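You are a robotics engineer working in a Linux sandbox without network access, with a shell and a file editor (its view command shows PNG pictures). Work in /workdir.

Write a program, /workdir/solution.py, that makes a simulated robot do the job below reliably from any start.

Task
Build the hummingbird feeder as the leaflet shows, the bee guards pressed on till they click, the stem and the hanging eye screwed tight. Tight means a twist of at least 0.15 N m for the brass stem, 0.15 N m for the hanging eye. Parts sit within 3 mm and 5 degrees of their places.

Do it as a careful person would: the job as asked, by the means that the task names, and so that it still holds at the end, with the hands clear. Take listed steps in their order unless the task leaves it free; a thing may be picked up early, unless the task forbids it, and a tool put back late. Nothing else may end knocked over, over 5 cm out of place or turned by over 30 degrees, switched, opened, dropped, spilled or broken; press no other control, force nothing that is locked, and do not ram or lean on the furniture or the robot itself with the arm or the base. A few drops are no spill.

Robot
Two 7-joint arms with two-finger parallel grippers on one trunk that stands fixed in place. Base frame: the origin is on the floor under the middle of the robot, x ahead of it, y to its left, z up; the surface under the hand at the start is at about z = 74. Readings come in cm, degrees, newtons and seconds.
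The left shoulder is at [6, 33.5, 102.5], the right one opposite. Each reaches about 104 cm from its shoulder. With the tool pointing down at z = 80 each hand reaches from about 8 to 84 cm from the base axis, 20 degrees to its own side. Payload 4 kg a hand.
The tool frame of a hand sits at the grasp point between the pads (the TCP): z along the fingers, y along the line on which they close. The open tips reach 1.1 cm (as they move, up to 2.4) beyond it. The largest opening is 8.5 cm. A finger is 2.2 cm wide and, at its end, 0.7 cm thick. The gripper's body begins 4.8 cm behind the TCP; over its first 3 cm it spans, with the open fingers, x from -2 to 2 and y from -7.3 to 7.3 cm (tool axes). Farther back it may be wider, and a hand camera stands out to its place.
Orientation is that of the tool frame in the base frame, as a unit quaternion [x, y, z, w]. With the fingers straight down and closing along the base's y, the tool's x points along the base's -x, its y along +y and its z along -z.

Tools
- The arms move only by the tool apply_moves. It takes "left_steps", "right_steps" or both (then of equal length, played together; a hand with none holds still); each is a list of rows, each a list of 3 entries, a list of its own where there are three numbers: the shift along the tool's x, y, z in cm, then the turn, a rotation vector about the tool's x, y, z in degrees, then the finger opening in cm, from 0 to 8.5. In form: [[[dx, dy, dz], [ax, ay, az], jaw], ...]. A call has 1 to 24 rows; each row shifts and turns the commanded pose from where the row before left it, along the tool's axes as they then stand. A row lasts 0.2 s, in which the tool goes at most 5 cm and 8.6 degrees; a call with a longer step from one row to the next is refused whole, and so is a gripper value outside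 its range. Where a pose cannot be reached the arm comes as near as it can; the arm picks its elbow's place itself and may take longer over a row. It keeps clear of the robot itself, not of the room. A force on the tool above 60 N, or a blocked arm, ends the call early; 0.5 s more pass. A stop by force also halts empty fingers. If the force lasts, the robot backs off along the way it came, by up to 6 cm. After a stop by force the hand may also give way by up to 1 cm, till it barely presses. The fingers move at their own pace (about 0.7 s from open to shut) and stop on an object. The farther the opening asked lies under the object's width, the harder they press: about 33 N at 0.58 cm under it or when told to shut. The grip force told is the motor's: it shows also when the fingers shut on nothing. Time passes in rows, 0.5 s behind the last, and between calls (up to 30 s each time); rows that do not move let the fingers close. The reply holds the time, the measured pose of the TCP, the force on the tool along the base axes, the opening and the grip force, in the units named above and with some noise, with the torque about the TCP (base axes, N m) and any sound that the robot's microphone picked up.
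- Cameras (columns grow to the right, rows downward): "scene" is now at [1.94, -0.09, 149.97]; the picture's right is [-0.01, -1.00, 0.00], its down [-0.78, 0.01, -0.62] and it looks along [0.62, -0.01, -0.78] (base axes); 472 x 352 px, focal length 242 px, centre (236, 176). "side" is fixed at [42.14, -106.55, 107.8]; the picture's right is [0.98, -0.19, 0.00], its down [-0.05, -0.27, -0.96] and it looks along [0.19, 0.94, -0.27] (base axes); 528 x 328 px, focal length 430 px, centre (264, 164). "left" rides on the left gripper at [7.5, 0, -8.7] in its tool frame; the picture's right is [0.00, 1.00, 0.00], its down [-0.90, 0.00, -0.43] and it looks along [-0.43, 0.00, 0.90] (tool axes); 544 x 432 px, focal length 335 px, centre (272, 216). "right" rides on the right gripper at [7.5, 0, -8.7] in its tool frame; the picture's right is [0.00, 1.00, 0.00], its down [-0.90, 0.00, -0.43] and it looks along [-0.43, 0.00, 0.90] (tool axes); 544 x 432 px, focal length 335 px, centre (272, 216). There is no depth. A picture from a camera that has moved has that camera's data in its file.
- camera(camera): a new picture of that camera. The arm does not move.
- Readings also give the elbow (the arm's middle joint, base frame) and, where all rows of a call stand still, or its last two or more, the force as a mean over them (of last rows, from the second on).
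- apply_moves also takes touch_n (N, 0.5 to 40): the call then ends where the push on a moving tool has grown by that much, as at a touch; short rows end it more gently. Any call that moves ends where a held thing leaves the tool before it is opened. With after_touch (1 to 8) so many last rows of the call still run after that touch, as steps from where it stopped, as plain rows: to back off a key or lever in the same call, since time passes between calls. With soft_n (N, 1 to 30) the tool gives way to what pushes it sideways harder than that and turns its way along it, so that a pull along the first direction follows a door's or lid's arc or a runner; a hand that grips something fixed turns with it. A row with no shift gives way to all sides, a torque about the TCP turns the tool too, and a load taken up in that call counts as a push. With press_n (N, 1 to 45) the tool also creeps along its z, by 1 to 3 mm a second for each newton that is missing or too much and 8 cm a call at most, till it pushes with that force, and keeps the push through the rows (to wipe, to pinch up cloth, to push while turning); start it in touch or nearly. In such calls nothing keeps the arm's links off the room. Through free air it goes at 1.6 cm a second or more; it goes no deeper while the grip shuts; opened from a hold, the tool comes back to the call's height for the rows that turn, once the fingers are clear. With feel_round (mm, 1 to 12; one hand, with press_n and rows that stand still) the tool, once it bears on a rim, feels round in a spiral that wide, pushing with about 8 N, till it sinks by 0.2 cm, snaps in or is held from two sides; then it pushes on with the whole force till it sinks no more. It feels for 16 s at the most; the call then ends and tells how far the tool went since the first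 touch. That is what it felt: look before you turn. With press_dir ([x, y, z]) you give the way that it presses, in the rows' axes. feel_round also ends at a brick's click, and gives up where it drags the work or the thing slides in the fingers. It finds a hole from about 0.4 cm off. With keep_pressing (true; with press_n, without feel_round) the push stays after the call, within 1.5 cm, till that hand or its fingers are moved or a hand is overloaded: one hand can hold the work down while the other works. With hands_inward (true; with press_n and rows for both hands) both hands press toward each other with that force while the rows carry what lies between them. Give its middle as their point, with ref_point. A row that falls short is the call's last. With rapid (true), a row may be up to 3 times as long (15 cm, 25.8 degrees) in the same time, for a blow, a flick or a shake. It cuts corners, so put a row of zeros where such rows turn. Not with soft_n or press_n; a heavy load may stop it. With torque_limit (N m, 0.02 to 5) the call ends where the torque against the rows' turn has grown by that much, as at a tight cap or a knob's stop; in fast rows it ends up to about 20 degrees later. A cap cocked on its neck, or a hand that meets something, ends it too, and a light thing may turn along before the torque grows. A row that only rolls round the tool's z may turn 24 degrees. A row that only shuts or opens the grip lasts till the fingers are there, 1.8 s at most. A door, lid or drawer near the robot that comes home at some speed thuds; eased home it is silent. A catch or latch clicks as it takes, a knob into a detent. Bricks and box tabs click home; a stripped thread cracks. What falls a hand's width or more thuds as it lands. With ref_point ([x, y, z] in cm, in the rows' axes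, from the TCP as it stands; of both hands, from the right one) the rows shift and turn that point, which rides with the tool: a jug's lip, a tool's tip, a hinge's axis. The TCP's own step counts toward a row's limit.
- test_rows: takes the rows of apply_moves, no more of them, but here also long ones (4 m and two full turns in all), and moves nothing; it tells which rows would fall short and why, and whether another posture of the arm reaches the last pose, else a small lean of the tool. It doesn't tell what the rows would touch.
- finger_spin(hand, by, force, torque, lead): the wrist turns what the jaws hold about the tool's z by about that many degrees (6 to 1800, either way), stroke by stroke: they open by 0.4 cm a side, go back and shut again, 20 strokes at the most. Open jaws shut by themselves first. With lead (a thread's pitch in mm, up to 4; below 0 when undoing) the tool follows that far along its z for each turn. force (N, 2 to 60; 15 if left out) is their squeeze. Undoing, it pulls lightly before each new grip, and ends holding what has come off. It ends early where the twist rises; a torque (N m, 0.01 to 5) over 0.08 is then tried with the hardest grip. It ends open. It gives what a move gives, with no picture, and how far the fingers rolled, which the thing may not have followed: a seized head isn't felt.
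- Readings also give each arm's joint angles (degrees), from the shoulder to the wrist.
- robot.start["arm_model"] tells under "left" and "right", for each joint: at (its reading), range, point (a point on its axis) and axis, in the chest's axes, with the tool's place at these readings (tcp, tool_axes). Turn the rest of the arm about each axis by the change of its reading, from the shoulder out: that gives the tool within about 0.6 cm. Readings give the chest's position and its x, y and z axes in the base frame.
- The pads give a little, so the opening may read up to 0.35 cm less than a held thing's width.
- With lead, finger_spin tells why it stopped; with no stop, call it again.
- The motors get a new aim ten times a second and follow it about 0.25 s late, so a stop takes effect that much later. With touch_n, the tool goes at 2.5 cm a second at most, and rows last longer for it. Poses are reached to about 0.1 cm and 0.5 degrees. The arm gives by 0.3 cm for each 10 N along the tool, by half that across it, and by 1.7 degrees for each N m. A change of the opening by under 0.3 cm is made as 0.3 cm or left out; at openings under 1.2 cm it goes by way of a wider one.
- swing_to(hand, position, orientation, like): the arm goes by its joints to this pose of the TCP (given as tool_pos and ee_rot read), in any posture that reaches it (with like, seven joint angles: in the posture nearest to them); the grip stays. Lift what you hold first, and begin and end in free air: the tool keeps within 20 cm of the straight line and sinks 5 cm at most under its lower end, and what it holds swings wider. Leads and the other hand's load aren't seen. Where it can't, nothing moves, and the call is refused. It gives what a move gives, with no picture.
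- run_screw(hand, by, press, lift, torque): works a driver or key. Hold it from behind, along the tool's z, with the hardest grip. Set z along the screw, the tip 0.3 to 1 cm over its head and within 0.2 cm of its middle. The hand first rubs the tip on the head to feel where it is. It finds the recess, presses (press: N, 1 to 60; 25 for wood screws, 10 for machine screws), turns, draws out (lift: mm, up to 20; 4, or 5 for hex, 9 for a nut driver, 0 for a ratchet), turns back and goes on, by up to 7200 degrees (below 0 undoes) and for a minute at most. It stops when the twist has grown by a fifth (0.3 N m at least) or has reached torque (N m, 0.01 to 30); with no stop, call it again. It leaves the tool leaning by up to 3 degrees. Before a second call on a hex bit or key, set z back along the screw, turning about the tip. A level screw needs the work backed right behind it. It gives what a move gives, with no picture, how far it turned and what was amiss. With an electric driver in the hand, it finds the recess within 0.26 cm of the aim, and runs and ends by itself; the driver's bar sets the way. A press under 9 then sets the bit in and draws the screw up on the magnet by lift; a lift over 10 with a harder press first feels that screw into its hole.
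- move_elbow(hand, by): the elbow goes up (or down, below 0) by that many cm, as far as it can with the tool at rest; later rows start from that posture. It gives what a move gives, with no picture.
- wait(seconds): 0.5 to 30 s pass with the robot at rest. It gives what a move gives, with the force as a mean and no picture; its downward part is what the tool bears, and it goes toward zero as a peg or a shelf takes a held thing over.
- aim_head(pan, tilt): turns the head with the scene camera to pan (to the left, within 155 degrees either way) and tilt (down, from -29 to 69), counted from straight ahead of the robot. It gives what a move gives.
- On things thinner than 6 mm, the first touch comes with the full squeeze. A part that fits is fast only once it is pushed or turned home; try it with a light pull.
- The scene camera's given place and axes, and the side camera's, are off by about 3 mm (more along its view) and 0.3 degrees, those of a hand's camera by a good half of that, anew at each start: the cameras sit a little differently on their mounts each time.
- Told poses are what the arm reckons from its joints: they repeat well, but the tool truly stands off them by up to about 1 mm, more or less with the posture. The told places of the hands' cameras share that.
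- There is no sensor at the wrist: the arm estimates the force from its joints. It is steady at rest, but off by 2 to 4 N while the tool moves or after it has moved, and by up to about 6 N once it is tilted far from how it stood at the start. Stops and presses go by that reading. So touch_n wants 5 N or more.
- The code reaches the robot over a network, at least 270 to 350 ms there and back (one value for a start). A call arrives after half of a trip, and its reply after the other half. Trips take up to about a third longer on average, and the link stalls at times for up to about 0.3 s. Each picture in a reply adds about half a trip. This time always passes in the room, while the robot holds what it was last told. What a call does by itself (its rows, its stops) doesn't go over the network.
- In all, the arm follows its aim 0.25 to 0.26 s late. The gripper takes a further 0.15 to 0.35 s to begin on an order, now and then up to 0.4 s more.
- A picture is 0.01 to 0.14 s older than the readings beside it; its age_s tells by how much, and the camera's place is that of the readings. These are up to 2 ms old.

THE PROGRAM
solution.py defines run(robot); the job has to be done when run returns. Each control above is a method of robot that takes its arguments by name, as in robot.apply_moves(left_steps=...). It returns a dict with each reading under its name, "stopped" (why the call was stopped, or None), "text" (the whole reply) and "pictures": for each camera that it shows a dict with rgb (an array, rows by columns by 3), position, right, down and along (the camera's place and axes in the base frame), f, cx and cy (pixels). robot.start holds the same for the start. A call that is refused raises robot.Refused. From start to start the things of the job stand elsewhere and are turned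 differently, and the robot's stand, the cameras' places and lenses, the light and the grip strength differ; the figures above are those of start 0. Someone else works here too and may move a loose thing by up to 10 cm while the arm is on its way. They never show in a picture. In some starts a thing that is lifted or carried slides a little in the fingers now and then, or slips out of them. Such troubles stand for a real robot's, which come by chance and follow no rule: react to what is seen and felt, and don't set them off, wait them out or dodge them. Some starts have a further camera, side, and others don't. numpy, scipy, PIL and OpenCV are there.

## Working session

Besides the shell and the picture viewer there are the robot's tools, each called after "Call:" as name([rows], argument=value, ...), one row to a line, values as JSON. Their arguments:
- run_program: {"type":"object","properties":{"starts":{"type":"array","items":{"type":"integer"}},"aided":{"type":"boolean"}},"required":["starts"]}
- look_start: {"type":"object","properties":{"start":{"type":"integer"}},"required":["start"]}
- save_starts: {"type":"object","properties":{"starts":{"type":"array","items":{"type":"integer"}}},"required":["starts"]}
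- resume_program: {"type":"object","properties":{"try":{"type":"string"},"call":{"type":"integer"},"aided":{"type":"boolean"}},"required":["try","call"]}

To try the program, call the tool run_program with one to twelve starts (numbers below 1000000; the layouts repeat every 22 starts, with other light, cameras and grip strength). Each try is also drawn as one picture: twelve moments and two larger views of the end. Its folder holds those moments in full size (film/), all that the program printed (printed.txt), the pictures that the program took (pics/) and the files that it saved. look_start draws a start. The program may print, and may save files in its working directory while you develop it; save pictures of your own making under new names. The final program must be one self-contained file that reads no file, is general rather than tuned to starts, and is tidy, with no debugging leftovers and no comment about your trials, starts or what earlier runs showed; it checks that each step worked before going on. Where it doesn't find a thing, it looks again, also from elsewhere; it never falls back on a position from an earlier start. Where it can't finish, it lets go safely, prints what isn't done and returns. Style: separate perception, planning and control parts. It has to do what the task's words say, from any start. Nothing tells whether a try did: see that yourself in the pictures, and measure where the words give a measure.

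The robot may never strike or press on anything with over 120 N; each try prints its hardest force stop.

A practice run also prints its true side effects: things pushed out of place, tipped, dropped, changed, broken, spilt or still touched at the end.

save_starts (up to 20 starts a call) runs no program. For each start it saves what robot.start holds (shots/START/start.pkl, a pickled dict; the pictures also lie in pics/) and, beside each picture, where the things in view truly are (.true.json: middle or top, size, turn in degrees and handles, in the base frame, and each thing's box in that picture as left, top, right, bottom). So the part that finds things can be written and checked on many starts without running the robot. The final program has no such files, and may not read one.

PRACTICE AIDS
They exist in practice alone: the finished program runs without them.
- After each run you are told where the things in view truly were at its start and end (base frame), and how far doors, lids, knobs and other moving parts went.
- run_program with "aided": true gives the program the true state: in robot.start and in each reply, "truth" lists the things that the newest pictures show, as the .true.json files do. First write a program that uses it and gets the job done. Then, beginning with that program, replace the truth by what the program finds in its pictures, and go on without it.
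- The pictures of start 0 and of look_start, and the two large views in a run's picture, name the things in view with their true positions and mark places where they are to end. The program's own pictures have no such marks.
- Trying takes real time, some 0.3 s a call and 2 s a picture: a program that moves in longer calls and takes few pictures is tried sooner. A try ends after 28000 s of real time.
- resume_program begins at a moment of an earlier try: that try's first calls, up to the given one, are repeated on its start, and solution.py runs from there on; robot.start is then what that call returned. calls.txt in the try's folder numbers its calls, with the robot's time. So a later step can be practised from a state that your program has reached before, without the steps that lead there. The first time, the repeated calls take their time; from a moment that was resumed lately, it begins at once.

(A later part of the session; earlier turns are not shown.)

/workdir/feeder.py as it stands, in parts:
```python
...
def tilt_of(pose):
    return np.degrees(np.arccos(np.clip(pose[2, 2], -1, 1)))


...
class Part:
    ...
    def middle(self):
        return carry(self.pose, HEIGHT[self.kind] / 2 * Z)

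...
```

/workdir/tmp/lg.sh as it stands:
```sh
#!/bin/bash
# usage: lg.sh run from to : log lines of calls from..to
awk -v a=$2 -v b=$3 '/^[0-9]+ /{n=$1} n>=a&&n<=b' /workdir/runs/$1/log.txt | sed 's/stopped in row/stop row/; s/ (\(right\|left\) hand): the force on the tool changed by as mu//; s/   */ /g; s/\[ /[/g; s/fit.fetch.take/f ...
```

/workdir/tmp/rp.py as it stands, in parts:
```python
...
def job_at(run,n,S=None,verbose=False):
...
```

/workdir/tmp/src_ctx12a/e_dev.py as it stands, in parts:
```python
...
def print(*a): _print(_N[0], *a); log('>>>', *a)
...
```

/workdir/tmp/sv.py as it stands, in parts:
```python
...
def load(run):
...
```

```bash
cd /workdir; bash tmp/lg.sh 046_start148 300 385 170; cat runs/046_start148/printed.txt
```

```text
300 install.put_on.fetch.take.pinch.look shot 80
 measure_held (0.0) shift [-0.1 -0.04 0. ] guard [62.74 -18.89 74.78] t0 q1.00 true [62.8, -18.7, 74.8] yaw 0.0 tilt 1 err [-0.06 -0.19]
 plan_seating (0.0) [48.36 1.84 81.81] y-61 l0 port 2
 plan_seating (0.0) [48.36 1.84 81.81] y-61 l0 port 2
301 install.put_on.line_up.travel.move 750s r 24 [45.73 0.6 91.11] y-62 l0.0 w 1.58 F [-2 -1 1] M 0.13 q [16 43 -44 82 31 68 54] 
302 install.put_on.line_up.travel.move 752s r 4 [45.78 0.54 85.08] y-62 l0.1 w 1.58 F [0 -2 2] M 0.0 q [17 47 -41 86 34 60 52] 
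303 install.put_on.line_up.check_load.look shot 81
 measure_held (0.0) shift [0. -0. 0.] guard [45.74 0.51 83.06] t0 q1.00 true [45.7, 0.7, 83.1] yaw 28.0 tilt 1 err [0.04 -0.19]
 centre_on_brass (0.0) no
 follow (0.0) True [47.83 -3.22] spin -59.5 true [47.9, -3.2, 77.2] yaw 41.0 err [-0.07 -0.02]
 find_ports (0.1) True spin -59.5 true [47.8, -3.1, 78.3] yaw 174.0 err [0.03 -0.12]
 port_place (0.1) [48.34 1.87 79.8 ] off [0.03 0.01 -0. ]
304 install.put_on.insert.move 754s r 2 [48.43 1.91 83.16] y-61 l0.1 w 1.58 F [1 -1 1] M 0.04 q [18 52 -40 80 35 61 54] 
305 install.put_on.insert.feel 756s r 10 [48.41 1.93 82.45] y-61 l0.1 w 1.58 F [-2 0 2] M 0.02 q [18 52 -40 81 35 60 54] stop row 10
306 install.put_on.insert.feel_round 760s r 2 [48.45 1.84 81.99] y-61 l0.3 w 1.58 F [-1 -2 3] M 0.08 q [18 52 -39 81 36 59 54] the right tool went since the first touch: 
307 install.put_on.insert.check_load.look shot 82
 measure_held (0.0) shift [0.01 0. -0. ] guard [48.41 1.8 79.93] t0 q1.00 true [48.4, 2.0, 80.0] yaw 28.0 tilt 1 err [0.01 -0.2 ]
308 install.put_on.let_go.grip 762s r 2 [48.45 1.85 81.99] y-61 l0.3 w 3.2 F [0 -1 1] M 0.08 q [18 52 -39 81 36 59 54] 
309 install.put_on.rise.move 764s r 5 [48.48 1.89 89. ] y-61 l0.3 w 3.2 F [-1 -1 1] M -0.16 q [18 47 -42 77 32 68 57] 
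310 install.put_on.confirm.look shot 83
 centre_on_brass (0.0) no
 follow (0.0) True [47.84 -3.28] spin -59.5 true [47.9, -3.2, 77.2] yaw 41.0 err [-0.06 -0.08]
 find_ports (0.1) True spin -60.0 true [47.9, -3.1, 78.3] yaw 174.0 err [-0.06 -0.18]
 shows (0.1) guard True true [48.4, 2.0, 80.0] yaw 28.0 err [-0.02 -0.21]
311 install.press_home.travel.move 768s r 7 [48.34 1.82 84.17] y-75 l0.1 w 0.0 F [-1 -2 2] M 0.02 q [20 49 -37 80 31 61 43] 
312 install.press_home.feel 773s r 23 [48.41 1.92 83.05] y-75 l0.3 w 0.0 F [-2 -1 4] M 0.0 q [20 50 -36 81 32 59 42] heard: snap | stop row 19
313 install.press_home.rise.move 774s r 1 [48.39 1.78 86.97] y-75 l0.2 w 0.0 F [1 0 1] M 0.08 q [20 47 -37 79 30 64 44] 
 plan_grasp (0.2) guard right fit 1.6 [75.4 -36.98 76.84] y-135 l0
314 install.put_on.fetch.take.travel.move 779s r 21 [75.41 -37.06 84.39] y-135 l0.1 w 3.2 F [-2 -2 1] M -0.03 q [-8 68 -22 31 20 83 42] 
315 install.put_on.fetch.take.sight.look shot 84
 sight (0.1) guard [75.12 -37.1 74.78] t0 q1.14 true [75.3, -36.9, 74.8] yaw 131.0 err [-0.18 -0.2 ]
 plan_grasp (0.1) guard right fit 0.3 [75.12 -37.1 76.84] y-135 l0
316 install.put_on.fetch.take.pinch.travel.move 782s r 7 [75.17 -37.12 79.4 ] y-135 l0.1 w 3.2 F [1 -2 2] M 0.12 q [-9 69 -21 36 20 77 41] 
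317 install.put_on.fetch.take.pinch.feel 784s r 5 [75.2 -37.1 76.84] y-135 l0.1 w 3.2 F [1 -1 4] M -0.08 q [-9 71 -21 37 20 74 41] 
318 install.put_on.fetch.take.pinch.grip 786s r 2 [75.21 -37.08 76.89] y-135 l0.1 w 1.58 F [1 -1 4] M -0.08 q [-9 71 -21 38 20 74 41] 
319 install.put_on.fetch.take.pinch.look shot 85
 measure_held (0.0) shift [-0.06 0.01 0. ] guard [75.09 -37.12 74.78] t0 q1.00 true [75.3, -37.0, 74.8] yaw 131.0 err [-0.21 -0.12]
 plan_seating (0.0) [43.2 -1.23 81.88] y-59 l0 port 3
 plan_seating (0.0) [43.2 -1.23 81.88] y-59 l0 port 3
320 install.put_on.line_up.travel.move 793s r 24 [40.65 -2.7 86.93] y-59 l0.4 w 1.48 F [1 -1 2] M 0.09 q [14 40 -43 97 32 56 52] 
321 install.put_on.line_up.travel.move 794s r 2 [40.66 -2.81 85.08] y-59 l0.4 w 1.48 F [0 -1 3] M 0.02 q [15 41 -42 99 33 54 51] 
322 install.put_on.line_up.check_load.look shot 86
 measure_held (0.0) None
>>> Trouble: the bee guard has slid in the fingers.
 plan_put_down (0.1) [49. -25.03 76.88] y-95 l0
323 recover.free_hand.put_down.travel.move 798s r 14 [49. -24.94 78.26] y-95 l0.1 w 1.48 F [1 -1 2] M 0.01 q [-9 43 -30 107 32 39 45] 
324 recover.free_hand.put_down.feel 802s r 12 [49.05 -25.02 76.58] y-95 l0.1 w 1.48 F [-2 -2 3] M -0.04 q [-8 45 -28 107 34 37 44] 
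325 recover.free_hand.put_down.let_go.grip 803s r 2 [49.05 -25.01 76.58] y-95 l0.1 w 3.2 F [-2 -2 3] M -0.03 q [-8 45 -28 107 34 37 44] 
326 recover.free_hand.put_down.rise.move 805s r 1 [49.01 -25.04 79.56] y-95 l0.1 w 3.24 F [-1 -1 1] M -0.06 q [-10 42 -31 106 31 41 46] 
327 recover.look_over.travel.move 808s r 9 [49.25 -24.47 96. ] y-120 l0.4 w 8.53 F [0 -2 -1] M 0.0 q [-11 26 -32 94 15 64 35] 
328 recover.look_over.look shot 87
329 recover.find_feeder.look_over.travel.move 811s r 11 [47.89 -1.6 99.96] y-90 l0.2 w 8.53 F [-1 -3 1] M -0.2 q [16 37 -39 72 23 80 36] 
330 recover.find_feeder.look_over.look shot 88
 follow (0.0) True [47.82 -3.27] spin -60.0 true [47.9, -3.1, 77.2] yaw 41.0 err [-0.08 -0.17]
 plan_grasp (0.2) guard right fit 1.5 [49.23 -24.86 76.84] y-105 l0
331 install.put_on.fetch.take.travel.move 816s r 12 [49.24 -24.8 84.33] y-105 l0.2 w 3.24 F [-1 -1 0] M 0.05 q [-11 37 -33 103 26 48 41] 
332 install.put_on.fetch.take.sight.look shot 89
 sight (0.1) guard [49.27 -24.92 74.81] t90 q0.63 true [49.7, -24.7, 74.9] yaw 30.0 tilt 134 err [-0.43 -0.22]
 plan_grasp (0.1) guard right bring 13.5 [49.26 -24.92 76.59] y-178 l0
333 install.put_on.fetch.take.pinch.travel.move 820s r 15 [49.41 -24.78 79.04] y-178 l0.3 w 2.92 F [1 0 2] M 0.09 q [4 39 -10 106 10 36 -17] 
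334 install.put_on.fetch.take.pinch.settle.move 821s r 1 [49.31 -24.92 79.04] y-178 l0.2 w 2.92 F [1 0 2] M 0.04 q [4 39 -10 106 10 36 -17] 
335 install.put_on.fetch.take.pinch.feel 823s r 5 [49.3 -24.84 76.54] y-178 l0.3 w 2.92 F [-3 0 4] M 0.16 q [4 42 -9 107 11 32 -18] 
336 install.put_on.fetch.take.pinch.grip 825s r 2 [49.3 -24.84 76.55] y-178 l0.3 w 1.55 F [-3 0 4] M 0.16 q [4 42 -9 107 11 32 -18] 
337 install.put_on.fetch.take.pinch.look shot 90
 measure_held (0.0) shift [-0.14 -0. 0. ] guard [49.13 -24.85 74.81] t90 q1.00 true [49.7, -24.8, 75.1] yaw 16.0 tilt 140 err [-0.57 -0.05]
 plan_put_down (0.2) [49.05 -25.03 76.56] y-98 l0
338 install.put_on.fetch.put_down.travel.move 830s r 16 [49.14 -24.97 78.07] y-98 l0.3 w 1.55 F [-1 -1 2] M -0.03 q [-10 44 -31 107 34 39 41] 
339 install.put_on.fetch.put_down.feel 833s r 12 [49.16 -24.96 76.46] y-98 l0.3 w 1.55 F [1 -2 8] M -0.04 q [-9 45 -29 107 35 37 40] 
340 install.put_on.fetch.put_down.let_go.grip 834s r 2 [49.24 -24.95 76.38] y-98 l0.2 w 2.95 F [0 1 4] M -0.02 q [-9 45 -29 107 35 37 40] 
341 install.put_on.fetch.put_down.rise.move 836s r 1 [48.99 -24.97 79.23] y-97 l0.3 w 2.95 F [0 -1 0] M -0.05 q [-10 42 -32 106 33 41 42] 
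 plan_grasp (0.1) guard right raise 2.5 [48.97 -26.03 76.66] y82 l45
342 install.put_on.fetch.take.travel.move 841s r 24 [48.6 -28.99 81.73] y123 l34.5 w 2.95 F [1 -1 -1] M -0.02 q [-37 44 -27 110 -27 37 -18] 
343 install.put_on.fetch.take.travel.move 844s r 8 [48.39 -30.26 82.41] y82 l45.0 w 2.95 F [0 0 1] M 0.08 q [-39 47 -20 108 -40 48 -41] 
344 install.put_on.fetch.take.sight.look shot 91
345 install.put_on.fetch.take.sight.look_over.travel.move 849s r 16 [47.81 -24.15 87.76] y150 l0.3 w 8.53 F [-1 -1 0] M 0.01 q [6 28 -9 104 6 48 -47] 
346 install.put_on.fetch.take.sight.look_over.look shot 92
 sight (0.4) guard [48.99 -24.98 74.78] t180 q0.70 true [49.3, -24.7, 74.9] yaw 100.0 tilt 134 err [-0.31 -0.28]
 plan_grasp (0.1) guard right raise 1.6 [48.99 -26.02 76.66] y90 l45
347 install.put_on.fetch.take.pinch.travel.move 853s r 15 [49.12 -26.05 79.16] y90 l45.0 w 2.95 F [-1 -1 1] M -0.12 q [-33 53 -21 104 -36 47 -42] 
348 install.put_on.fetch.take.pinch.settle.move 854s r 1 [49.03 -26.06 79.18] y90 l44.9 w 2.95 F [-1 0 2] M 0.0 q [-33 53 -21 104 -37 47 -42] 
349 install.put_on.fetch.take.pinch.feel 856s r 5 [49.01 -26.02 76.62] y90 l45.0 w 2.95 F [-2 1 2] M -0.2 q [-33 56 -21 104 -37 44 -40] 
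350 install.put_on.fetch.take.pinch.grip 858s r 2 [49.01 -26.02 76.64] y90 l45.0 w 1.55 F [-3 2 2] M -0.25 q [-33 56 -21 104 -37 44 -40] 
351 install.put_on.fetch.take.pinch.look shot 93
 measure_held (0.0) None
 plan_put_down (0.2) [48.28 -23.2 76.61] y110 l45
352 install.put_on.fetch.put_down.travel.move 863s r 17 [48.36 -23.23 78.09] y110 l45.0 w 1.55 F [2 -2 3] M -0.06 q [70 61 46 105 6 40 -112] 
353 install.put_on.fetch.put_down.feel 866s r 12 [48.42 -23.18 76.48] y110 l45.0 w 1.55 F [3 0 6] M -0.36 q [69 63 45 104 5 39 -113] 
354 install.put_on.fetch.put_down.let_go.grip 868s r 2 [48.34 -23.17 76.45] y110 l45.0 w 3.02 F [4 -1 5] M -0.29 q [69 63 45 104 5 39 -113] 
355 install.put_on.fetch.put_down.rise.move 869s r 1 [48.32 -23.18 80.16] y110 l44.8 w 3.02 F [2 0 1] M -0.23 q [70 58 47 105 6 42 -111] 
 plan_grasp (0.1) guard right raise 3.4 [49.26 -25.3 76.66] y110 l45
356 install.put_on.fetch.take.travel.move 874s r 17 [50.73 -29.34 82.44] y110 l44.6 w 3.02 F [-1 -1 3] M -0.22 q [-20 53 -4 85 -32 75 -35] 
357 install.put_on.fetch.take.sight.look shot 94
358 install.put_on.fetch.take.sight.look_over.travel.move 878s r 13 [47.73 -24.14 87.88] y150 l0.1 w 8.53 F [0 -1 0] M 0.17 q [14 27 3 105 -2 48 -40] 
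359 install.put_on.fetch.take.sight.look_over.look shot 95
 sight (0.4) guard [48.43 -23.53 74.81] t90 q0.87 true [48.6, -23.5, 74.8] yaw -162.0 tilt 90 err [-0.17 -0.03]
 plan_grasp (0.0) guard None
 plan_grasp (0.0) guard None
360 install.put_on.fetch.take.plan_take.park.travel.move 884s r 21 [48.11 -46.08 97.97] y-90 l0.3 w 8.53 F [-1 0 1] M 0.01 q [-34 24 -25 92 11 67 98] 
 plan_grasp (0.0) guard None
 plan_grasp (0.7) guard None
>>> Trouble: the bee guard can't be got at.
361 recover.look_over.travel.move 886s r 3 [48.17 -45.5 96. ] y-90 l0.1 w 8.53 F [-1 0 4] M 0.1 q [-34 25 -24 94 11 64 96] 
362 recover.look_over.look shot 96
363 recover.find_feeder.look_over.travel.move 891s r 15 [46.53 -2.46 100.05] y-30 l0.2 w 8.53 F [1 -1 1] M 0.0 q [14 35 -41 75 23 78 95] 
364 recover.find_feeder.look_over.look shot 97
 follow (0.0) True [47.88 -3.23] spin -60.0 true [47.9, -3.1, 77.2] yaw 41.0 err [-0.02 -0.13]
 plan_push (0.6) left [39.47 -11.64 77.2 ] y45 l0 [2.83 2.83 0. ]
365 recover.push_feeder.use.park.travel.move 896s r 15 [48.11 -46.03 97.98] y-90 l0.1 w 8.53 F [0 0 1] M -0.03 q [-34 23 -24 92 10 67 98] 
366 recover.push_feeder.travel.move 902s l 24 [39.64 -11.7 81.29] y45 l0.4 w 8.5 F [0 1 1] M 0.13 q [33 54 -39 79 36 60 56] 
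367 recover.push_feeder.feel 906s l 16 [39.69 -11.74 77.3 ] y45 l0.4 w 8.5 F [0 2 0] M 0.08 q [34 57 -37 80 38 55 55] 
368 recover.push_feeder.feel 911s l 22 [43.37 -7.99 77.29] y45 l0.4 w 8.53 F [-2 -1 0] M 0.1 q [28 57 -37 82 38 55 60] 
369 recover.push_feeder.move 913s l 6 [42.62 -8.69 83.34] y45 l0.4 w 8.5 F [0 -1 -3] M -0.13 q [28 52 -40 80 35 61 61] 
370 recover.push_feeder.find_feeder.look_over.travel.move 916s l 10 [50.09 -1.97 99.99] y60 l0.0 w 8.5 F [1 1 -2] M -0.15 q [20 43 -42 62 27 84 64] 
371 recover.push_feeder.find_feeder.look_over.look shot 98
 follow (0.0) True [50.79 -0.34] spin -62.0 true [50.8, -0.5, 77.2] yaw 41.0 err [-0.01 0.16]
372 install.retrieve.look_round.look_over.travel.move 920s l 7 [47.78 -5.63 95.23] y60 l14.9 w 8.5 F [1 1 1] M 0.08 q [36 48 -34 60 37 88 53] 
373 install.retrieve.look_round.look_over.look shot 99
 follow (0.0) True [50.73 -0.52] spin -62.0 true [50.8, -0.5, 77.2] yaw 41.0 err [-0.07 -0.02]
374 install.retrieve.look_round.look_over.travel.move 926s l 24 [56.06 2.49 95.26] y-150 l14.8 w 8.5 F [1 1 -2] M -0.04 q [21 50 -11 49 -4 89 -58] 
375 install.retrieve.look_round.look_over.look shot 100
 follow (0.0) True [50.77 -0.33] spin -62.0 true [50.8, -0.5, 77.2] yaw 41.0 err [-0.03 0.17]
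376 install.retrieve.look_round.look_over.travel.move 930s l 13 [50.74 5.74 95.24] y-90 l14.9 w 8.5 F [2 2 0] M -0.07 q [24 29 1 88 -17 58 -105] 
377 install.retrieve.look_round.look_over.look shot 101
 follow (0.0) True [50.62 -0.23] spin -62.0 true [50.8, -0.5, 77.2] yaw 41.0 err [-0.18 0.27]
378 install.retrieve.look_round.look_over.travel.move 936s l 24 [47.52 2.6 95.25] y129 l10.8 w 8.5 F [0 1 0] M -0.07 q [16 28 -29 92 17 53 2] 
379 install.retrieve.look_round.look_over.travel.move 941s l 20 [44.54 -0.22 95.22] y-0 l15.1 w 8.5 F [0 0 -1] M 0.04 q [13 36 -55 93 48 65 98] 
380 install.retrieve.look_round.look_over.look shot 102
 follow (0.0) True [50.66 -0.48] spin -62.0 true [50.8, -0.5, 77.2] yaw 41.0 err [-0.14 0.02]
 follow (0.0) True [50.7 -0.4] spin -62.0 true [50.8, -0.5, 77.2] yaw 41.0 err [-0.1 0.1]
 find_ports (0.1) True spin -59.5 true [50.7, -0.5, 78.3] yaw 175.0 err [-0. 0.1]
 shows (0.1) guard False true [51.2, 4.6, 79.8] yaw 29.0 err [-5.18 -2.97]
 follow (0.0) True [50.7 -0.4] spin -59.5 true [50.8, -0.5, 77.2] yaw 41.0 err [-0.1 0.1]
 find_ports (0.1) True spin -59.5 true [50.7, -0.5, 78.3] yaw 175.0 err [0. 0.1]
 shows (0.1) guard False true [51.2, 4.6, 79.8] yaw 29.0 err [-5.17 -2.97]
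 follow (0.0) True [50.7 -0.4] spin -59.5 true [50.8, -0.5, 77.2] yaw 41.0 err [-0.1 0.1]
 find_ports (0.1) True spin -59.5 true [50.7, -0.5, 78.3] yaw 175.0 err [-0. 0.1]
 shows (0.1) guard False true [51.2, 4.6, 79.8] yaw 29.0 err [-5.18 -2.97]
 follow (0.0) True [50.71 -0.39] spin -59.5 true [50.8, -0.5, 77.2] yaw 41.0 err [-0.09 0.11]
 find_ports (0.1) True spin -59.5 true [50.7, -0.5, 78.3] yaw 175.0 err [0.01 0.11]
 shows (0.1) guard False true [51.2, 4.6, 79.8] yaw 29.0 err [-5.17 -2.95]
 find_stray (0.4) None
 plan_grasp (0.0) guard None
381 install.put_on.fetch.take.plan_take.park.travel.move 947s l 17 [48.09 46.04 97.95] y90 l0.3 w 8.5 F [2 0 0] M 0.08 q [-45 27 -41 91 19 69 90] 
 plan_grasp (0.0) guard None
 plan_grasp (0.7) guard None
>>> Trouble: the bee guard can't be got at.
382 recover.look_over.travel.move 950s l 3 [48.17 45.47 96. ] y90 l0.1 w 8.5 F [3 3 1] M 0.08 q [-44 28 -41 94 20 66 88] 
383 recover.look_over.look shot 103
384 recover.find_feeder.look_over.travel.move 954s l 16 [49.13 -1.21 100.2 ] y30 l0.1 w 8.5 F [2 2 -1] M -0.07 q [15 44 -52 64 33 86 90] 
385 recover.find_feeder.look_over.look shot 104
 follow (0.0) True [50.75 -0.42] spin -59.5 true [50.8, -0.5, 77.2] yaw 41.0 err [-0.05 0.08]
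 plan_push (0.6) left [44.8 -10.73 77.2 ] y60 l0 [2. 3.46 0. ]
155 The brass stem took a twist of 0.22 N m.
161 The brass stem took a twist of 0.28 N m.
322 Trouble: the bee guard has slid in the fingers.
360 Trouble: the bee guard can't be got at.
381 Trouble: the bee guard can't be got at.
451 Trouble: the bee guard can't be got at.
470 Trouble: the bee guard can't be got at.
490 Trouble: the bee guard can't be got at.
510 Trouble: the bee guard can't be got at.
579 Trouble: the bee guard can't be got at.
601 Trouble: the bee guard can't be got at.
621 Trouble: the bee guard can't be got at.
642 Trouble: the bee guard can't be got at.
713 Trouble: the bee guard can't be got at.
713 Not done: bee guard 5 pressed on, the ant moat put on, the hanging eye screwed tight.
713 calls, 1750 s robot, 1979 s real
```

```bash
cd /workdir; cat src/c_planning.py | sed -n 1,330p
```

```text
# ======================================================================================
# Planning
# ======================================================================================

SIDE = {"left": 1, "right": -1}
PARK_JOINTS = np.array([-47.6, 28.1, -45.7, 91.6, 21.1, 69.3, 87.7])
JOINT_MARGIN = 12
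BEST_SITE = np.array([50.0, 0.0, TABLE])


@dataclass(frozen=True)
class Handle:
    """How a part is taken: where along its axis, the opening, its width there, and how low the tips go."""
    along: float
    opening: float
    width: float
    floor: float = 0.2


STANDING_HANDLE = {
    "dish": Handle(2.4, 3.4, 1.6, 1.6), "ring": Handle(PERCH_HEIGHT, 2.0, 0.72, 0.55),
    "cover": Handle(1.7, 4.2, 2.5, 1.1), "stem": Handle(7.0, 2.6, 0.5, 6.15),
    "flower": Handle(0.7, 4.8, 3.0, 0.25), "guard": Handle(0.9, 3.2, 1.6, 0.4),
    "moat": Handle(1.8, 6.4, 4.8, 1.0), "eye": Handle(3.35, 3.0, 0.45, 1.95)}
LYING_HANDLE = {
    "stem": Handle(3.1, 2.8, 0.8), "eye": Handle(0.45, 3.7, 2.2), "guard": Handle(0.8, 3.0, 1.6, 0.15),
    "moat": Handle(1.4, 6.4, 4.8), "flower": Handle(0.5, 4.8, 3.0, 0.05)}
END_TO_END = {"flower": Handle(0.6, 2.8, 1.2, 1.4), "guard": Handle(0.8, 3.1, 1.57, 0.2)}
TURNING_GRIP = {"stem": (12.8, 3.2), "eye": (18.4, 4.5)}
NUT_OPENING = 3.8


@dataclass
class Grasp:
    """A way to take a part, and what it is good for: to fit it, to tip it toward its foot, or just to move it."""
    hand: str
    pose: np.ndarray
    handle: Handle
    purpose: str
    cost: float


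def tool_pose(yaw, lean=0, roll=0):
    """Fingers down, the camera behind them as seen along yaw; a lean swings the tips that way."""
    return turn(Z, yaw) @ turn(Y, -lean) @ turn(X, roll) @ turn(Y, 180)


def split(poses):
    """Each tool pose's lean from straight down, as a rotation vector, and its yaw."""
    axis = np.cross(-Z, poses[:, :3, 2])
    size = np.linalg.norm(axis, axis=1, keepdims=True)
    lean = axis / np.maximum(size, 1e-9) * np.arctan2(size, -poses[:, 2, 2:3])
    ahead = Rotation.from_rotvec(-lean).apply(-poses[:, :3, 0])
    return lean, np.degrees(np.arctan2(ahead[:, 1], ahead[:, 0]))


def blend(starts, goals, shares, long_way=False):
    """Poses on the way from starts to goals, indexed by share and then by pair."""
    (lean0, yaw0), (lean1, yaw1) = split(starts), split(goals)
    swing = wrap(yaw1 - yaw0)
    swing = swing - np.where(long_way, np.copysign(360, swing), 0)
    shares = np.asarray(shares)[:, None, None]
    leans = Rotation.from_rotvec((lean0 + shares * (lean1 - lean0)).reshape(-1, 3))
    yaws = Rotation.from_rotvec(np.radians(yaw0[:, None] + shares * swing[:, None]).reshape(-1, 1) * Z)
    poses = np.tile(np.eye(4), (len(shares), len(starts), 1, 1))
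    poses[..., :3, :3] = ((leans * yaws).as_matrix() * [-1, 1, -1]).reshape(len(shares), -1, 3, 3)
    poses[..., :3, 3] = starts[:, :3, 3] + shares * (goals[:, :3, 3] - starts[:, :3, 3])
    return poses


def path(start, goal, stride, angle, eased=False):
    """Poses from a start (left out) to a goal, no farther apart than a stride and an angle."""
    rough = blend(start[None], goal[None], np.linspace(0, 1, 13))[:, 0]
    turned = 12 * max(np.linalg.norm(rotation_vector(inverse(a) @ b)) for a, b in zip(rough, rough[1:]))
    need = max(np.linalg.norm(place_of(goal) - place_of(start)) / stride, turned / angle)
    count = max(1, int(np.ceil(need)))
    speeds = np.r_[0.25, 0.6, np.ones(count - 1), 0.6, 0.25] if eased and need > 1 else np.ones(count)
    return blend(start[None], goal[None], np.cumsum(speeds) / speeds.sum())[:, 0]


class Chain:
    """The joints of one arm; foretells the postures that it takes as its tool is led along."""

    def __init__(self, model, chest):
        self.rest, self.limits = np.array(model["at"]), np.array(model["range"])
        self.points = carry(chest, model["point"])
        self.axes = np.array([unit(chest[:3, :3] @ axis) for axis in model["axis"]])
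        tool = shift(model["tcp"])
        tool[:3, :3] = Rotation.from_matrix(np.transpose(model["tool_axes"])).as_matrix()
        self.tool = chest @ tool
        self.shoulder = self.points[1]

    def forward(self, joints):
        """Tool poses and Jacobians (metres and radians) for a batch of postures."""
        frames = np.tile(np.eye(4), (len(joints), 1, 1))
        axes, points = [], []
        for axis, point, angles in zip(self.axes, self.points, np.radians(joints - self.rest).T):
            axes.append(frames[:, :3, :3] @ axis)
            points.append(frames[:, :3, :3] @ point + frames[:, :3, 3])
            step = np.tile(np.eye(4), (len(joints), 1, 1))
            step[:, :3, :3] = Rotation.from_rotvec(angles[:, None] * axis).as_matrix()
            step[:, :3, 3] = point - step[:, :3, :3] @ point
            frames = frames @ step
        frames = frames @ self.tool
        levers = (frames[:, :3, 3] - np.array(points)) / 100
        return frames, np.concatenate([np.cross(axes, levers), axes], axis=2).transpose(1, 2, 0)

    def room(self, joints):
        """For a batch of postures, the least angle left to the end of a joint or to a straight wrist."""
        return np.c_[joints - self.limits[:, 0], self.limits[:, 1] - joints, abs(joints[:, 5])].min(axis=1)

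    def leeway(self, joints):
        """Like room, but shy of a nearly straight elbow, where the model's error decides what is in reach."""
        return np.minimum(self.room(joints), joints[:, 3] - 10)

    def follow(self, joints, route):
        """Leads postures along their routes; gives the last postures and the least leeway on the way."""
        margin, bend = np.full(len(joints), 90.0), np.sign(joints[:, 5])
        grace = np.maximum(5 - self.leeway(joints), 0)
        for goals in (*route, route[-1], route[-1]):
            poses, jacobians = self.forward(joints)
            twist = Rotation.from_matrix(goals[:, :3, :3] @ poses[:, :3, :3].transpose(0, 2, 1)).as_rotvec()
            error = np.c_[(goals[:, :3, 3] - poses[:, :3, 3]) / 100, twist]
            square = jacobians @ jacobians.transpose(0, 2, 1) + 1e-5 * np.eye(6)
            step = (jacobians.transpose(0, 2, 1) @ np.linalg.solve(square, error[..., None]))[..., 0]
            joints = joints + np.degrees(step).clip(-45, 45)
            margin = np.minimum.reduce([margin, self.leeway(joints), bend * joints[:, 5]])
        return joints, np.where(np.linalg.norm(error, axis=1) < 0.004, margin + grace, -90)

    def reach(self, joints, starts, goals, either_way=True):
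        """Like follow, from starts to goals; where the last joint runs out, the tool may yaw the other way round."""
        count = len(goals)
        joints, starts = np.broadcast_to(joints, (count, 7)), np.array(np.broadcast_to(starts, (count, 4, 4)))
        ends, margin = self.follow(joints, blend(starts, goals, np.arange(1, 13) / 12))
        again = np.flatnonzero((margin < 2) & (abs(ends[:, 6]) > 170) & either_way)
        if len(again):
            other, room = self.follow(joints[again], blend(starts[again], goals[again], np.arange(1, 21) / 20, True))
            better = room > margin[again]
            again = again[better]
            ends[again], margin[again] = other[better], room[better]
        return ends, margin


def strain(arm, *stages):
    """The cost of leading an arm through stages of poses, one pose each for every candidate.

    The first stage is reached either way round, the later ones the short way.  The cost is infinite
    where a joint would come too near its end.
    """
    joints, starts, cost = arm.joints, arm.pose, 0
    for number, goals in enumerate(map(np.array, stages)):
        ends, margin = arm.chain.reach(joints, starts, goals, number == 0)
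        room = arm.chain.room(ends)
        cost = cost + np.where((margin < 3) | (room < JOINT_MARGIN), np.inf,
                               abs(ends - joints).sum(axis=1) / 100 + np.maximum(28 - room, 0) / 10)
        joints, starts = ends, goals
    return cost


def clearance(pose, boxes, points):
    """The least distance from these boxes, given in the tool frame, to the points."""
    local = carry(inverse(pose), points[gap(points, place_of(pose)) < 32])
    boxes = np.array(boxes)
    local = local[np.all((local > boxes[..., 0].min(axis=0) - 3) & (local < boxes[..., 1].max(axis=0) + 3), axis=1)]
    outside = np.maximum(np.maximum(boxes[..., 0] - local[:, None], local[:, None] - boxes[..., 1]), 0)
    return np.sqrt((outside ** 2).sum(axis=2).min(initial=9))


def lowest(pose, boxes):
    """How high above the table the lowest corner of these boxes is."""
    return pose[2, 3] + (np.array(boxes) * pose[2, :3, None]).min(axis=2).sum(axis=1).min() - TABLE


def gripper_points(arm):
    return carry(arm.pose, cloud([box(*b) for b in gripper_boxes(arm.width)], 1.5))


def cheapest(costs, extra):
    """The index with the least sum of its cost and a costly, non-negative extra; None if all are infinite."""
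    best, least = None, np.inf
    for index in np.argsort(costs):
        if costs[index] >= least:
            break
        total = costs[index] + extra(index)
        if total < least:
            best, least = index, total
    return best, least


def crowding(distance, need=0.5):
    return np.inf if distance < need else 2 * max(0, need + 0.8 - distance)


def grip_pose(orientation, point, handle, centred=False):
    """The tool pose that has a point between the pads, with the fingertips as low as the handle allows."""
    toward_low_corner = 0 if centred else np.clip(-orientation[2, 0], -0.6, 0.6)
    pose = shift(point) @ orientation @ shift(-toward_low_corner * X)
    spare = min(lowest(pose, finger_boxes(width)[:2]) for width in (handle.width, handle.opening)) - handle.floor
    depth = max(spare / pose[2, 2], finger_end(handle.width) - 1.6)
    return pose @ shift(-depth * Z) if depth < finger_end(handle.width) - 0.15 else None


@cache
def closing_boxes(handle):
    """The room that the pads sweep as they shut on a handle, then that of the open gripper."""
    inner, outer, end = handle.width / 2 - 0.15, handle.opening / 2, finger_end(handle.width)
    swept = [((-1.1, 1.1), across, (end - 3.75, end)) for across in ((inner, outer), (-outer, -inner))]
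    return np.array(swept + gripper_boxes(handle.opening))


def handle_of(part):
    return (STANDING_HANDLE if part.standing else LYING_HANDLE)[part.kind]


def raising_grip(part, yaw=None):
    """The leaning grip with which a lying part can be tipped onto its foot, or an inverted one onto its side."""
    handle = handle_of(part)
    orientation = tool_pose(azimuth(-part.pose[:3, 2]) if yaw is None else yaw, 40 if part.kind == "stem" else 45)
    return grip_pose(orientation, carry(part.pose, handle.along * Z), handle,
                     centred=part.kind != "guard" and not part.inverted)


def ways_to_take(part):
    """All (pose, handle, purpose, cost) by which a part might be taken."""
    kind, handle, ways = part.kind, handle_of(part), []
    point = carry(part.pose, handle.along * Z)
    if kind == "ring":
        for angle in np.add.outer(np.arange(5) * 72, (24, 36, 48)).ravel():
            out = part.pose[:3, :3] @ ((PERCH_RADIUS + 0.05) * heading(angle))
            ways += [(grip_pose(tool_pose(azimuth(out) + side), point + out, handle), "fit", 0) for side in (90, -90)]
    elif part.standing:
        yaws = azimuth(part.pose[:3, 1]) + np.array([0, 180]) if kind == "eye" else np.arange(0, 360, 15)
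        for yaw, lean in itertools.product(yaws, (0, 8, -8, 15, -15, 24, -24, 32, -32, 40, -40)):
            direct = abs(lean) <= (0 if kind in THREAD_TRAVEL else 24 if kind in BIG else 15)
            ways.append((grip_pose(tool_pose(yaw, lean), point, handle), "fit" if direct else "bring",
                         abs(lean) / 5 + 12 * (not direct)))
    elif part.inverted:
        ways += [(raising_grip(part, yaw), "raise", 0) for yaw in range(0, 360, 15)]
        ways += [(grip_pose(tool_pose(yaw, lean), point, handle), "bring", 12 + abs(lean) / 5)
                 for yaw in range(0, 360, 15) for lean in (0, 15, -15, 30, -30)]
    else:
        foot = azimuth(-part.pose[:3, 2])
        ways.append((raising_grip(part), "raise", 0))
        for flip, skew, lean, roll in itertools.product((0, 180), (0, 15, -15, 30, -30),
                                                        (0, 15, -15, 28, -28, 40, -40), (0, 12, -12)):
            ways.append((grip_pose(tool_pose(foot + flip + skew, lean, roll), point, handle), "bring",
                         12 + abs(lean) / 10 + abs(skew) / 6 + abs(roll) / 3))
    return [(pose, handle, purpose, cost) for pose, purpose, cost in ways if pose is not None]


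def ways_to_rescue(part):
    """Ways to pick up a part that may lean among others: also less open, less deep or off its middle."""
    level = part.levelled()
    ways = [(pose, handle, cost % 12) for pose, handle, purpose, cost in ways_to_take(level) if purpose != "raise"]
    if level.lying and (handle := END_TO_END.get(part.kind)):
        for side, skew, lean, roll in itertools.product((90, -90), (0, 15, -15), (0, 12, -12, 24, -24, 40, -40),
                                                        (0, 12, -12)):
            orientation = tool_pose(azimuth(level.pose[:3, 2]) + side + skew, lean, roll)
            pose = grip_pose(orientation, level.middle + 0.6 * Z * (part.kind == "flower"), handle)
            ways += [(pose, handle, 4 + abs(lean) / 10 + abs(skew) / 6 + abs(roll) / 3)] * (pose is not None)
    tip, variants = part.pose @ inverse(level.pose), []
    for pose, handle, cost in (way for way in ways if (tip @ way[0])[2, 2] < -0.7):
        depth = max(0.8, carry(level.pose, handle.along * Z)[2] - TABLE - lowest(pose, finger_boxes(handle.width)[:2]))
        for narrower, higher, aside in itertools.product((0, 0.9), (0, 0.45, 0.8), (0, 0.4, -0.4, 0.8, -0.8)):
            variant = tip @ shift(higher * depth * Z) @ pose @ shift(aside * X)
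            if lowest(variant, finger_boxes(handle.width)[:2]) > part.bottom - TABLE + 0.1:
                variants.append((variant, replace(handle, opening=handle.opening - narrower), "rescue",
                                 cost + 3 * narrower + 10 * higher ** 2 + 3 * abs(aside)))
    return variants


def lookout(part, pose):
    """Where the tool waits, turned as for the grasp, to have a last look at a part.

    A flower on its edge is seen from straight above, since its faces take on the table's colour.
    """
    if part.kind == "flower" and part.lying:
        return shift(part.middle + 19 * Z) @ tool_pose(split(pose[None])[1][0], -10) @ shift(-CAMERA)
    aside = (part.middle - place_of(pose)) * [0.7, 0.7, 0] * (part.kind == "ring")
    return shift(aside + (6 if part.kind in BIG else 1.5) * Z) @ pose @ shift(-6 * Z)


def centred(part, grasp, tool):
    """The pose of a part once the fingers, shutting at this tool pose, have drawn it to their middle."""
    across = tool[:3, 1]
    return shift(across * (across @ (place_of(tool) - place_of(grasp.pose))) * [1, 1, 0]) @ part.pose


def next_attitude(part, grasp):
    """How a part is to rest when it is put down from a grasp."""
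    if grasp.purpose != "raise":
        return part.levelled().pose
    return turn(grasp.pose[:3, 1], 90) @ part.pose if part.inverted else np.eye(4)


def survey_poses(side, close):
    """Poses from which one camera sees all of its half of the table."""
    height, rows, columns = ((24, ((40, 0), (57, 0), (74, 18)), (54, 36, 16, -2)) if close
                             else (32, ((48, 0), (65, 14)), (48, 28, 6)))
    return [shift([x, side * y, TABLE + height]) @ turn(Y, -lean) @ tool_pose(90 * side)
            for number, (x, lean) in enumerate(rows) for y in columns[::-1 if number % 2 else 1]]


def plan_look(arm, scene, place, height, yaw, slant):
    """A pose from which the camera sees a place from above with about this lean, at the given yaw or an easy one."""
    poses, costs = [], []
    for angle, lean in itertools.product(range(0, 360, 30), (0, 15, -15, 30, 45)):
        back = np.tan(np.radians(15 + lean)) * (height + 8) * heading(angle)
        eye = np.array([*place[:2], TABLE + height - CAMERA[2]]) - back
        poses.append(shift(eye) @ tool_pose(angle, lean) @ shift(-CAMERA))
        costs.append(abs(lean - slant) / 5 + (0 if yaw is None else abs(wrap(angle - yaw)) / 20))
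    obstacles = scene.obstacles()
    index, _ = cheapest(costs + strain(arm, poses),
                        lambda i: 20 * max(0, 1.5 - clearance(poses[i], gripper_boxes(OPEN), obstacles)))
    return None if index is None else poses[index]


def nearly_same(pose, other):
    return gap(place_of(pose), place_of(other)) < 2.5 and np.sum(pose[:3, :3] * other[:3, :3]) > 2.8


def plan_grasp(arms, part, scene, hemmed_in=False, obstacles=None):
    """The best way for any of these arms to take a part; None if there is none."""
    ways = ways_to_rescue(part) if hemmed_in else ways_to_take(part)
    if obstacles is None:
        obstacles = scene.obstacles(but=[old for old in scene.loose if gap(old.middle, part.middle) < 1.5])
    obstacles = obstacles[obstacles[:, 2] > part.bottom + 0.1]
    near, need = obstacles[gap(obstacles, part.middle) < RADIUS[part.kind] + 4], 0.1 if hemmed_in else 0.35
```

```bash
cd /workdir/tmp; cat > t148.py <<'EOF'
from rp import *
S=load('046_start148')
job=job_at('046_start148',359,S,verbose=True)
for p in job.scene.loose: print(p.kind,p.middle.round(1),round(tilt_of(p.pose)),round(p.quality,2),round(p.detail,1))
EOF
python3 t148.py | tail -32; python3 sv.py 046_start148 89 91 92 94 95 96
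```

```text
27 first_look [('guard', [75.2, -37.0], 0, np.float64(0.83))]
29 place_dish.take.sight.look [('flower', [42.6, -10.1], 0, np.float64(1.2))]
41 place_dish.fetch.take.sight.look [('dish', [62.8, 11.1], 0, np.float64(0.87))]
51 place_dish.look_over.look [('cover', [68.6, -8.5], 0, np.float64(0.65)), ('dish', [48.0, -2.0], 0, np.float64(0.93)), ('flower', [52.9, -22.7], 0, np.float64(0.91)), ('flower', [46.7, 13.6], 0, np.float64(1.1)), ('guard', [67.6, -20.3], 0, np.float64(0.9)), ('stem', [47.3, 27.5], 95, np.float64(0.79))]
53 install.put_on.fetch.take.sight.look [('ring', [66.6, 51.0], 0, np.float64(0.66))]
69 install.put_on.fetch.take.sight.look [('cover', [68.5, -8.7], 0, np.float64(0.86)), ('flower', [75.6, -27.2], 0, np.float64(0.92))]
85 install.put_on.fetch.take.sight.look []
87 install.put_on.fetch.take.sight.look_over.look [('flower', [46.5, 13.6], 0, np.float64(1.03)), ('stem', [47.1, 27.3], 95, np.float64(0.84)), ('eye', [48.8, 38.9], 103, np.float64(0.81))]
98 install.put_on.fetch.take.sight.look [('flower', [46.5, 13.5], 0, np.float64(0.8)), ('stem', [52.9, 24.9], 0, np.float64(0.84))]
168 install.put_on.fetch.take.sight.look [('flower', [46.6, 13.6], 0, np.float64(1.19))]
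182 install.put_on.fetch.take.sight.look [('flower', [53.0, -23.0], 0, np.float64(1.18)), ('flower', [59.1, -32.4], 0, np.float64(0.87)), ('flower', [66.1, -30.9], 0, np.float64(1.01))]
195 install.put_on.fetch.take.sight.look [('flower', [59.1, -32.4], 0, np.float64(1.19)), ('guard', [54.5, -32.2], 0, np.float64(1.12)), ('guard', [64.8, -35.5], 0, np.float64(1.08))]
208 install.put_on.fetch.take.sight.look [('flower', [66.0, -30.9], 0, np.float64(1.17)), ('flower', [75.6, -27.0], 0, np.float64(0.74)), ('guard', [67.6, -20.5], 0, np.float64(1.09)), ('guard', [54.4, -32.3], 0, np.float64(1.12))]
221 install.put_on.fetch.take.sight.look [('flower', [75.6, -27.1], 0, np.float64(1.17)), ('guard', [64.7, -35.6], 0, np.float64(1.11))]
235 install.put_on.fetch.take.sight.look [('guard', [67.6, -20.5], 0, np.float64(1.09)), ('guard', [64.8, -35.6], 0, np.float64(1.12))]
251 install.put_on.fetch.take.sight.look [('guard', [54.5, -32.3], 0, np.float64(1.1))]
270 install.put_on.fetch.take.sight.look [('guard', [64.8, -35.4], 0, np.float64(1.09)), ('guard', [75.4, -37.0], 0, np.float64(1.04))]
286 install.put_on.fetch.take.sight.look [('guard', [88.5, -17.6], 0, np.float64(1.04))]
296 install.put_on.fetch.take.sight.look [('guard', [62.8, -18.9], 0, np.float64(1.14))]
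315 install.put_on.fetch.take.sight.look [('guard', [75.1, -37.1], 0, np.float64(1.14))]
328 recover.look_over.look [('guard', [49.2, -24.9], 0, np.float64(0.54))]
330 recover.find_feeder.look_over.look [('guard', [49.5, -25.3], 0, np.float64(0.7))]
332 install.put_on.fetch.take.sight.look [('guard', [49.3, -24.9], 90, np.float64(0.63))]
344 install.put_on.fetch.take.sight.look [('stem', [49.0, -24.9], 95, np.float64(0.58))]
346 install.put_on.fetch.take.sight.look_over.look [('guard', [49.0, -25.0], 180, np.float64(0.7))]
357 install.put_on.fetch.take.sight.look [('eye', [48.4, -21.8], 103, np.float64(0.54))]
359 install.put_on.fetch.take.sight.look_over.look [('guard', [48.4, -23.5], 90, np.float64(0.87))]
moat [36.5 49.3 75.4] 0 0.87 6.9
dish [48.  -2.  77.2] 0 0.93 10.7
eye [48.8 38.9 74.8] 103 0.81 8.9
eye [ 48.4 -21.8  74.8] 103 0.54 8.5
guard [ 48.4 -23.5  74.8] 90 0.87 12.7
```

View /workdir/tmp/m.png

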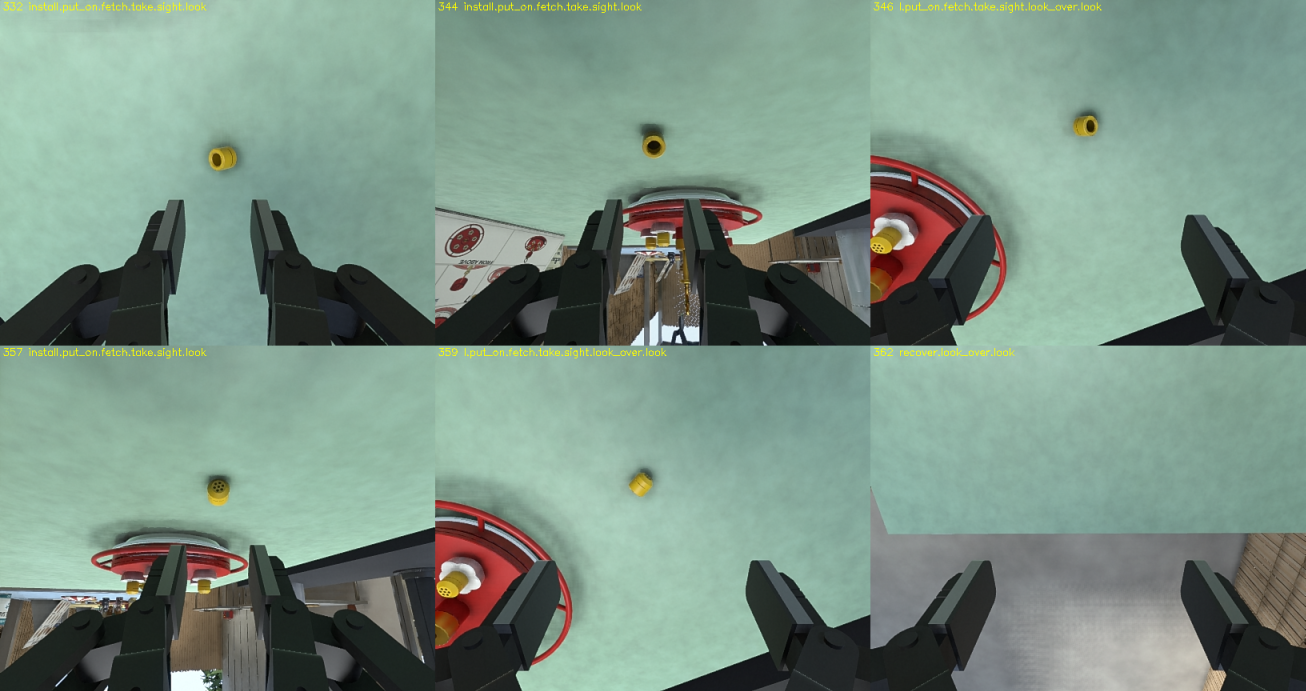

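```bash
cd /workdir/tmp; ls -t | head -60; cat mockall.sh; cat sv.py; ls ../runs | tail -40 | tr '\n' ' '; df -h /workdir | tail -1
```

```text
m.png
t148.py
t_piv.py
sv.py
t_col2.py
t_col.py
ins2.py
ins.py
final_v044.py
m1.png
pm.py
endm.py
o2.txt
o1.txt
t_reach.py
src_ctx12a
ends.py
e4.py
t_drag.py
e3.py
e2.py
e1.py
src_ctx11a
t_hem.py
ins3.py
ins_stats.py
src_ctx10a
t_st3.py
stray
mkstray.py
t_st2.py
t1.py
t_tr2.py
t_tr.py
src_ctx9a
e6.py
t_x.py
e5.py
t_m49.py
mkresume.py
o.txt
fall.pkl
mk_fall.py
t_one.py
t_feat.py
zf.py
t_fall.py
zoom.py
src_ctx8b
t_d.py
e8.py
e7.py
t_ports.py
ports.pkl
mk_ports.py
t_p.py
src_ctx8a
mock.py
t_stray.py
t_g3.py
cd /workdir; (timeout 570 python3 tmp/mock.py 0 1 2 3 4 5 6 7 8 9 10 > tmp/o1.txt 2>&1 &  timeout 570 python3 tmp/mock.py 11 12 13 14 15 16 17 18 19 20 21 > tmp/o2.txt 2>&1; wait); cat tmp/o1.txt tmp/o2.txt | sed 's/swing left; //g;s/swing right; //g;s/The feeder is built./OK/' | cut -c1-300
"""usage: sv.py run_dir idx [idx...] -> tmp/m.png"""
import sys,pickle,glob; sys.path[:0]=['/workdir','/workdir/tmp']
from feeder import *
np.set_printoptions(suppress=True,precision=2,linewidth=200)
def load(run):
    d=glob.glob(f'/workdir/runs/{run}')[0]
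    S=pickle.load(open(d+'/shots.pkl','rb'))
    st=pickle.load(open('/workdir/shots/0/start.pkl','rb')); M={}
    for h in ('left','right'):
        T=shift(st[h+'_tool_pos']); T[:3,:3]=Rotation.from_quat(st[h+'_ee_rot']).as_matrix(); M[h]=inverse(T)@camera_pose(st['pictures'][h])
    for h in M:
        O=[inverse(s['tool'])@camera_pose(s['pic']) for s in S if s['cam']==h and s['tag'].endswith('pinch.look')]
        if O: M[h]=O[0].copy(); M[h][:3,3]=np.median([o[:3,3] for o in O],axis=0)
    for s in S: s['tool0']=s['tool']; s['tool']=camera_pose(s['pic'])@inverse(M[s['cam']])
    return S
def view(s,shots=None):
    pic=dict(s['pic']); pic['rgb']=cv2.imdecode(pic['rgb'],1)
    t,m=s['table'],s['mount']
    if t is None:
        o=[x for x in shots or [] if x['cam']==s['cam'] and x['table'] is not None]
        t,m=(o[0]['table'],o[0]['mount']) if o else (table_colour(pic),m)
    v=View(pic,s['tool'],s['width'],t,m); v.raw=pic['rgb']; return v
def feeder_of(s):
    f=Feeder((0,0)); f.pose,f.fitted,f.ports=s['feeder'][0].copy(),dict(s['feeder'][1]),list(s['feeder'][2]); return f
def held_of(s): return Part(s['load'][0],s['tool']@s['load'][1])
def outline(im,v,part,col):
    m=v.draw(part.shape,part.pose).astype(np.uint8); im[(m>0)&~(cv2.erode(m,np.ones((3,3)))>0)]=col
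def render(s,shots,over=True):
    v=view(s,shots); im=v.raw.copy()
    if over and s['load']: outline(im,v,held_of(s),(0,255,255))
    cv2.putText(im,f"{s['n']} {s['tag'][-40:]}",(3,12),0,0.42,(255,255,0),1)
    return im
def sheet(ims,cols=3,name='/workdir/tmp/m.png',scale=1):
    ims=list(ims); ims+=[ims[0]*0]*(-len(ims)%cols if len(ims)>cols else 0)
    im=np.vstack([np.hstack(ims[i:i+cols]) for i in range(0,len(ims),cols)])
    cv2.imwrite(name,cv2.resize(im,None,fx=scale,fy=scale,interpolation=cv2.INTER_AREA if scale<1 else cv2.INTER_CUBIC)[...,::-1])
if __name__=='__main__':
    S=load(sys.argv[1]); idx=list(map(int,sys.argv[2:])); sheet([render(S[i],S) for i in idx],3 if len(idx)!=4 else 2,scale=1 if len(idx)<=4 else 0.8)
040_start121 041_start121 042_start121 043_start122 043_start123 043_start124 043_start125 043_start126 043_start127 043_start128 043_start129 043_start130 043_start131 043_start132 043_start133 044_start134 044_start135 044_start136 044_start137 044_start138 044_start139 044_start140 044_start141 044_start142 044_start143 044_start144 044_start145 045_start145 046_start144 046_start145 046_start146 046_start147 046_start148 046_start149 046_start150 046_start151 046_start152 046_start153 046_start154 046_start155 /dev/vda        252G   12G   70G  15% /
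```

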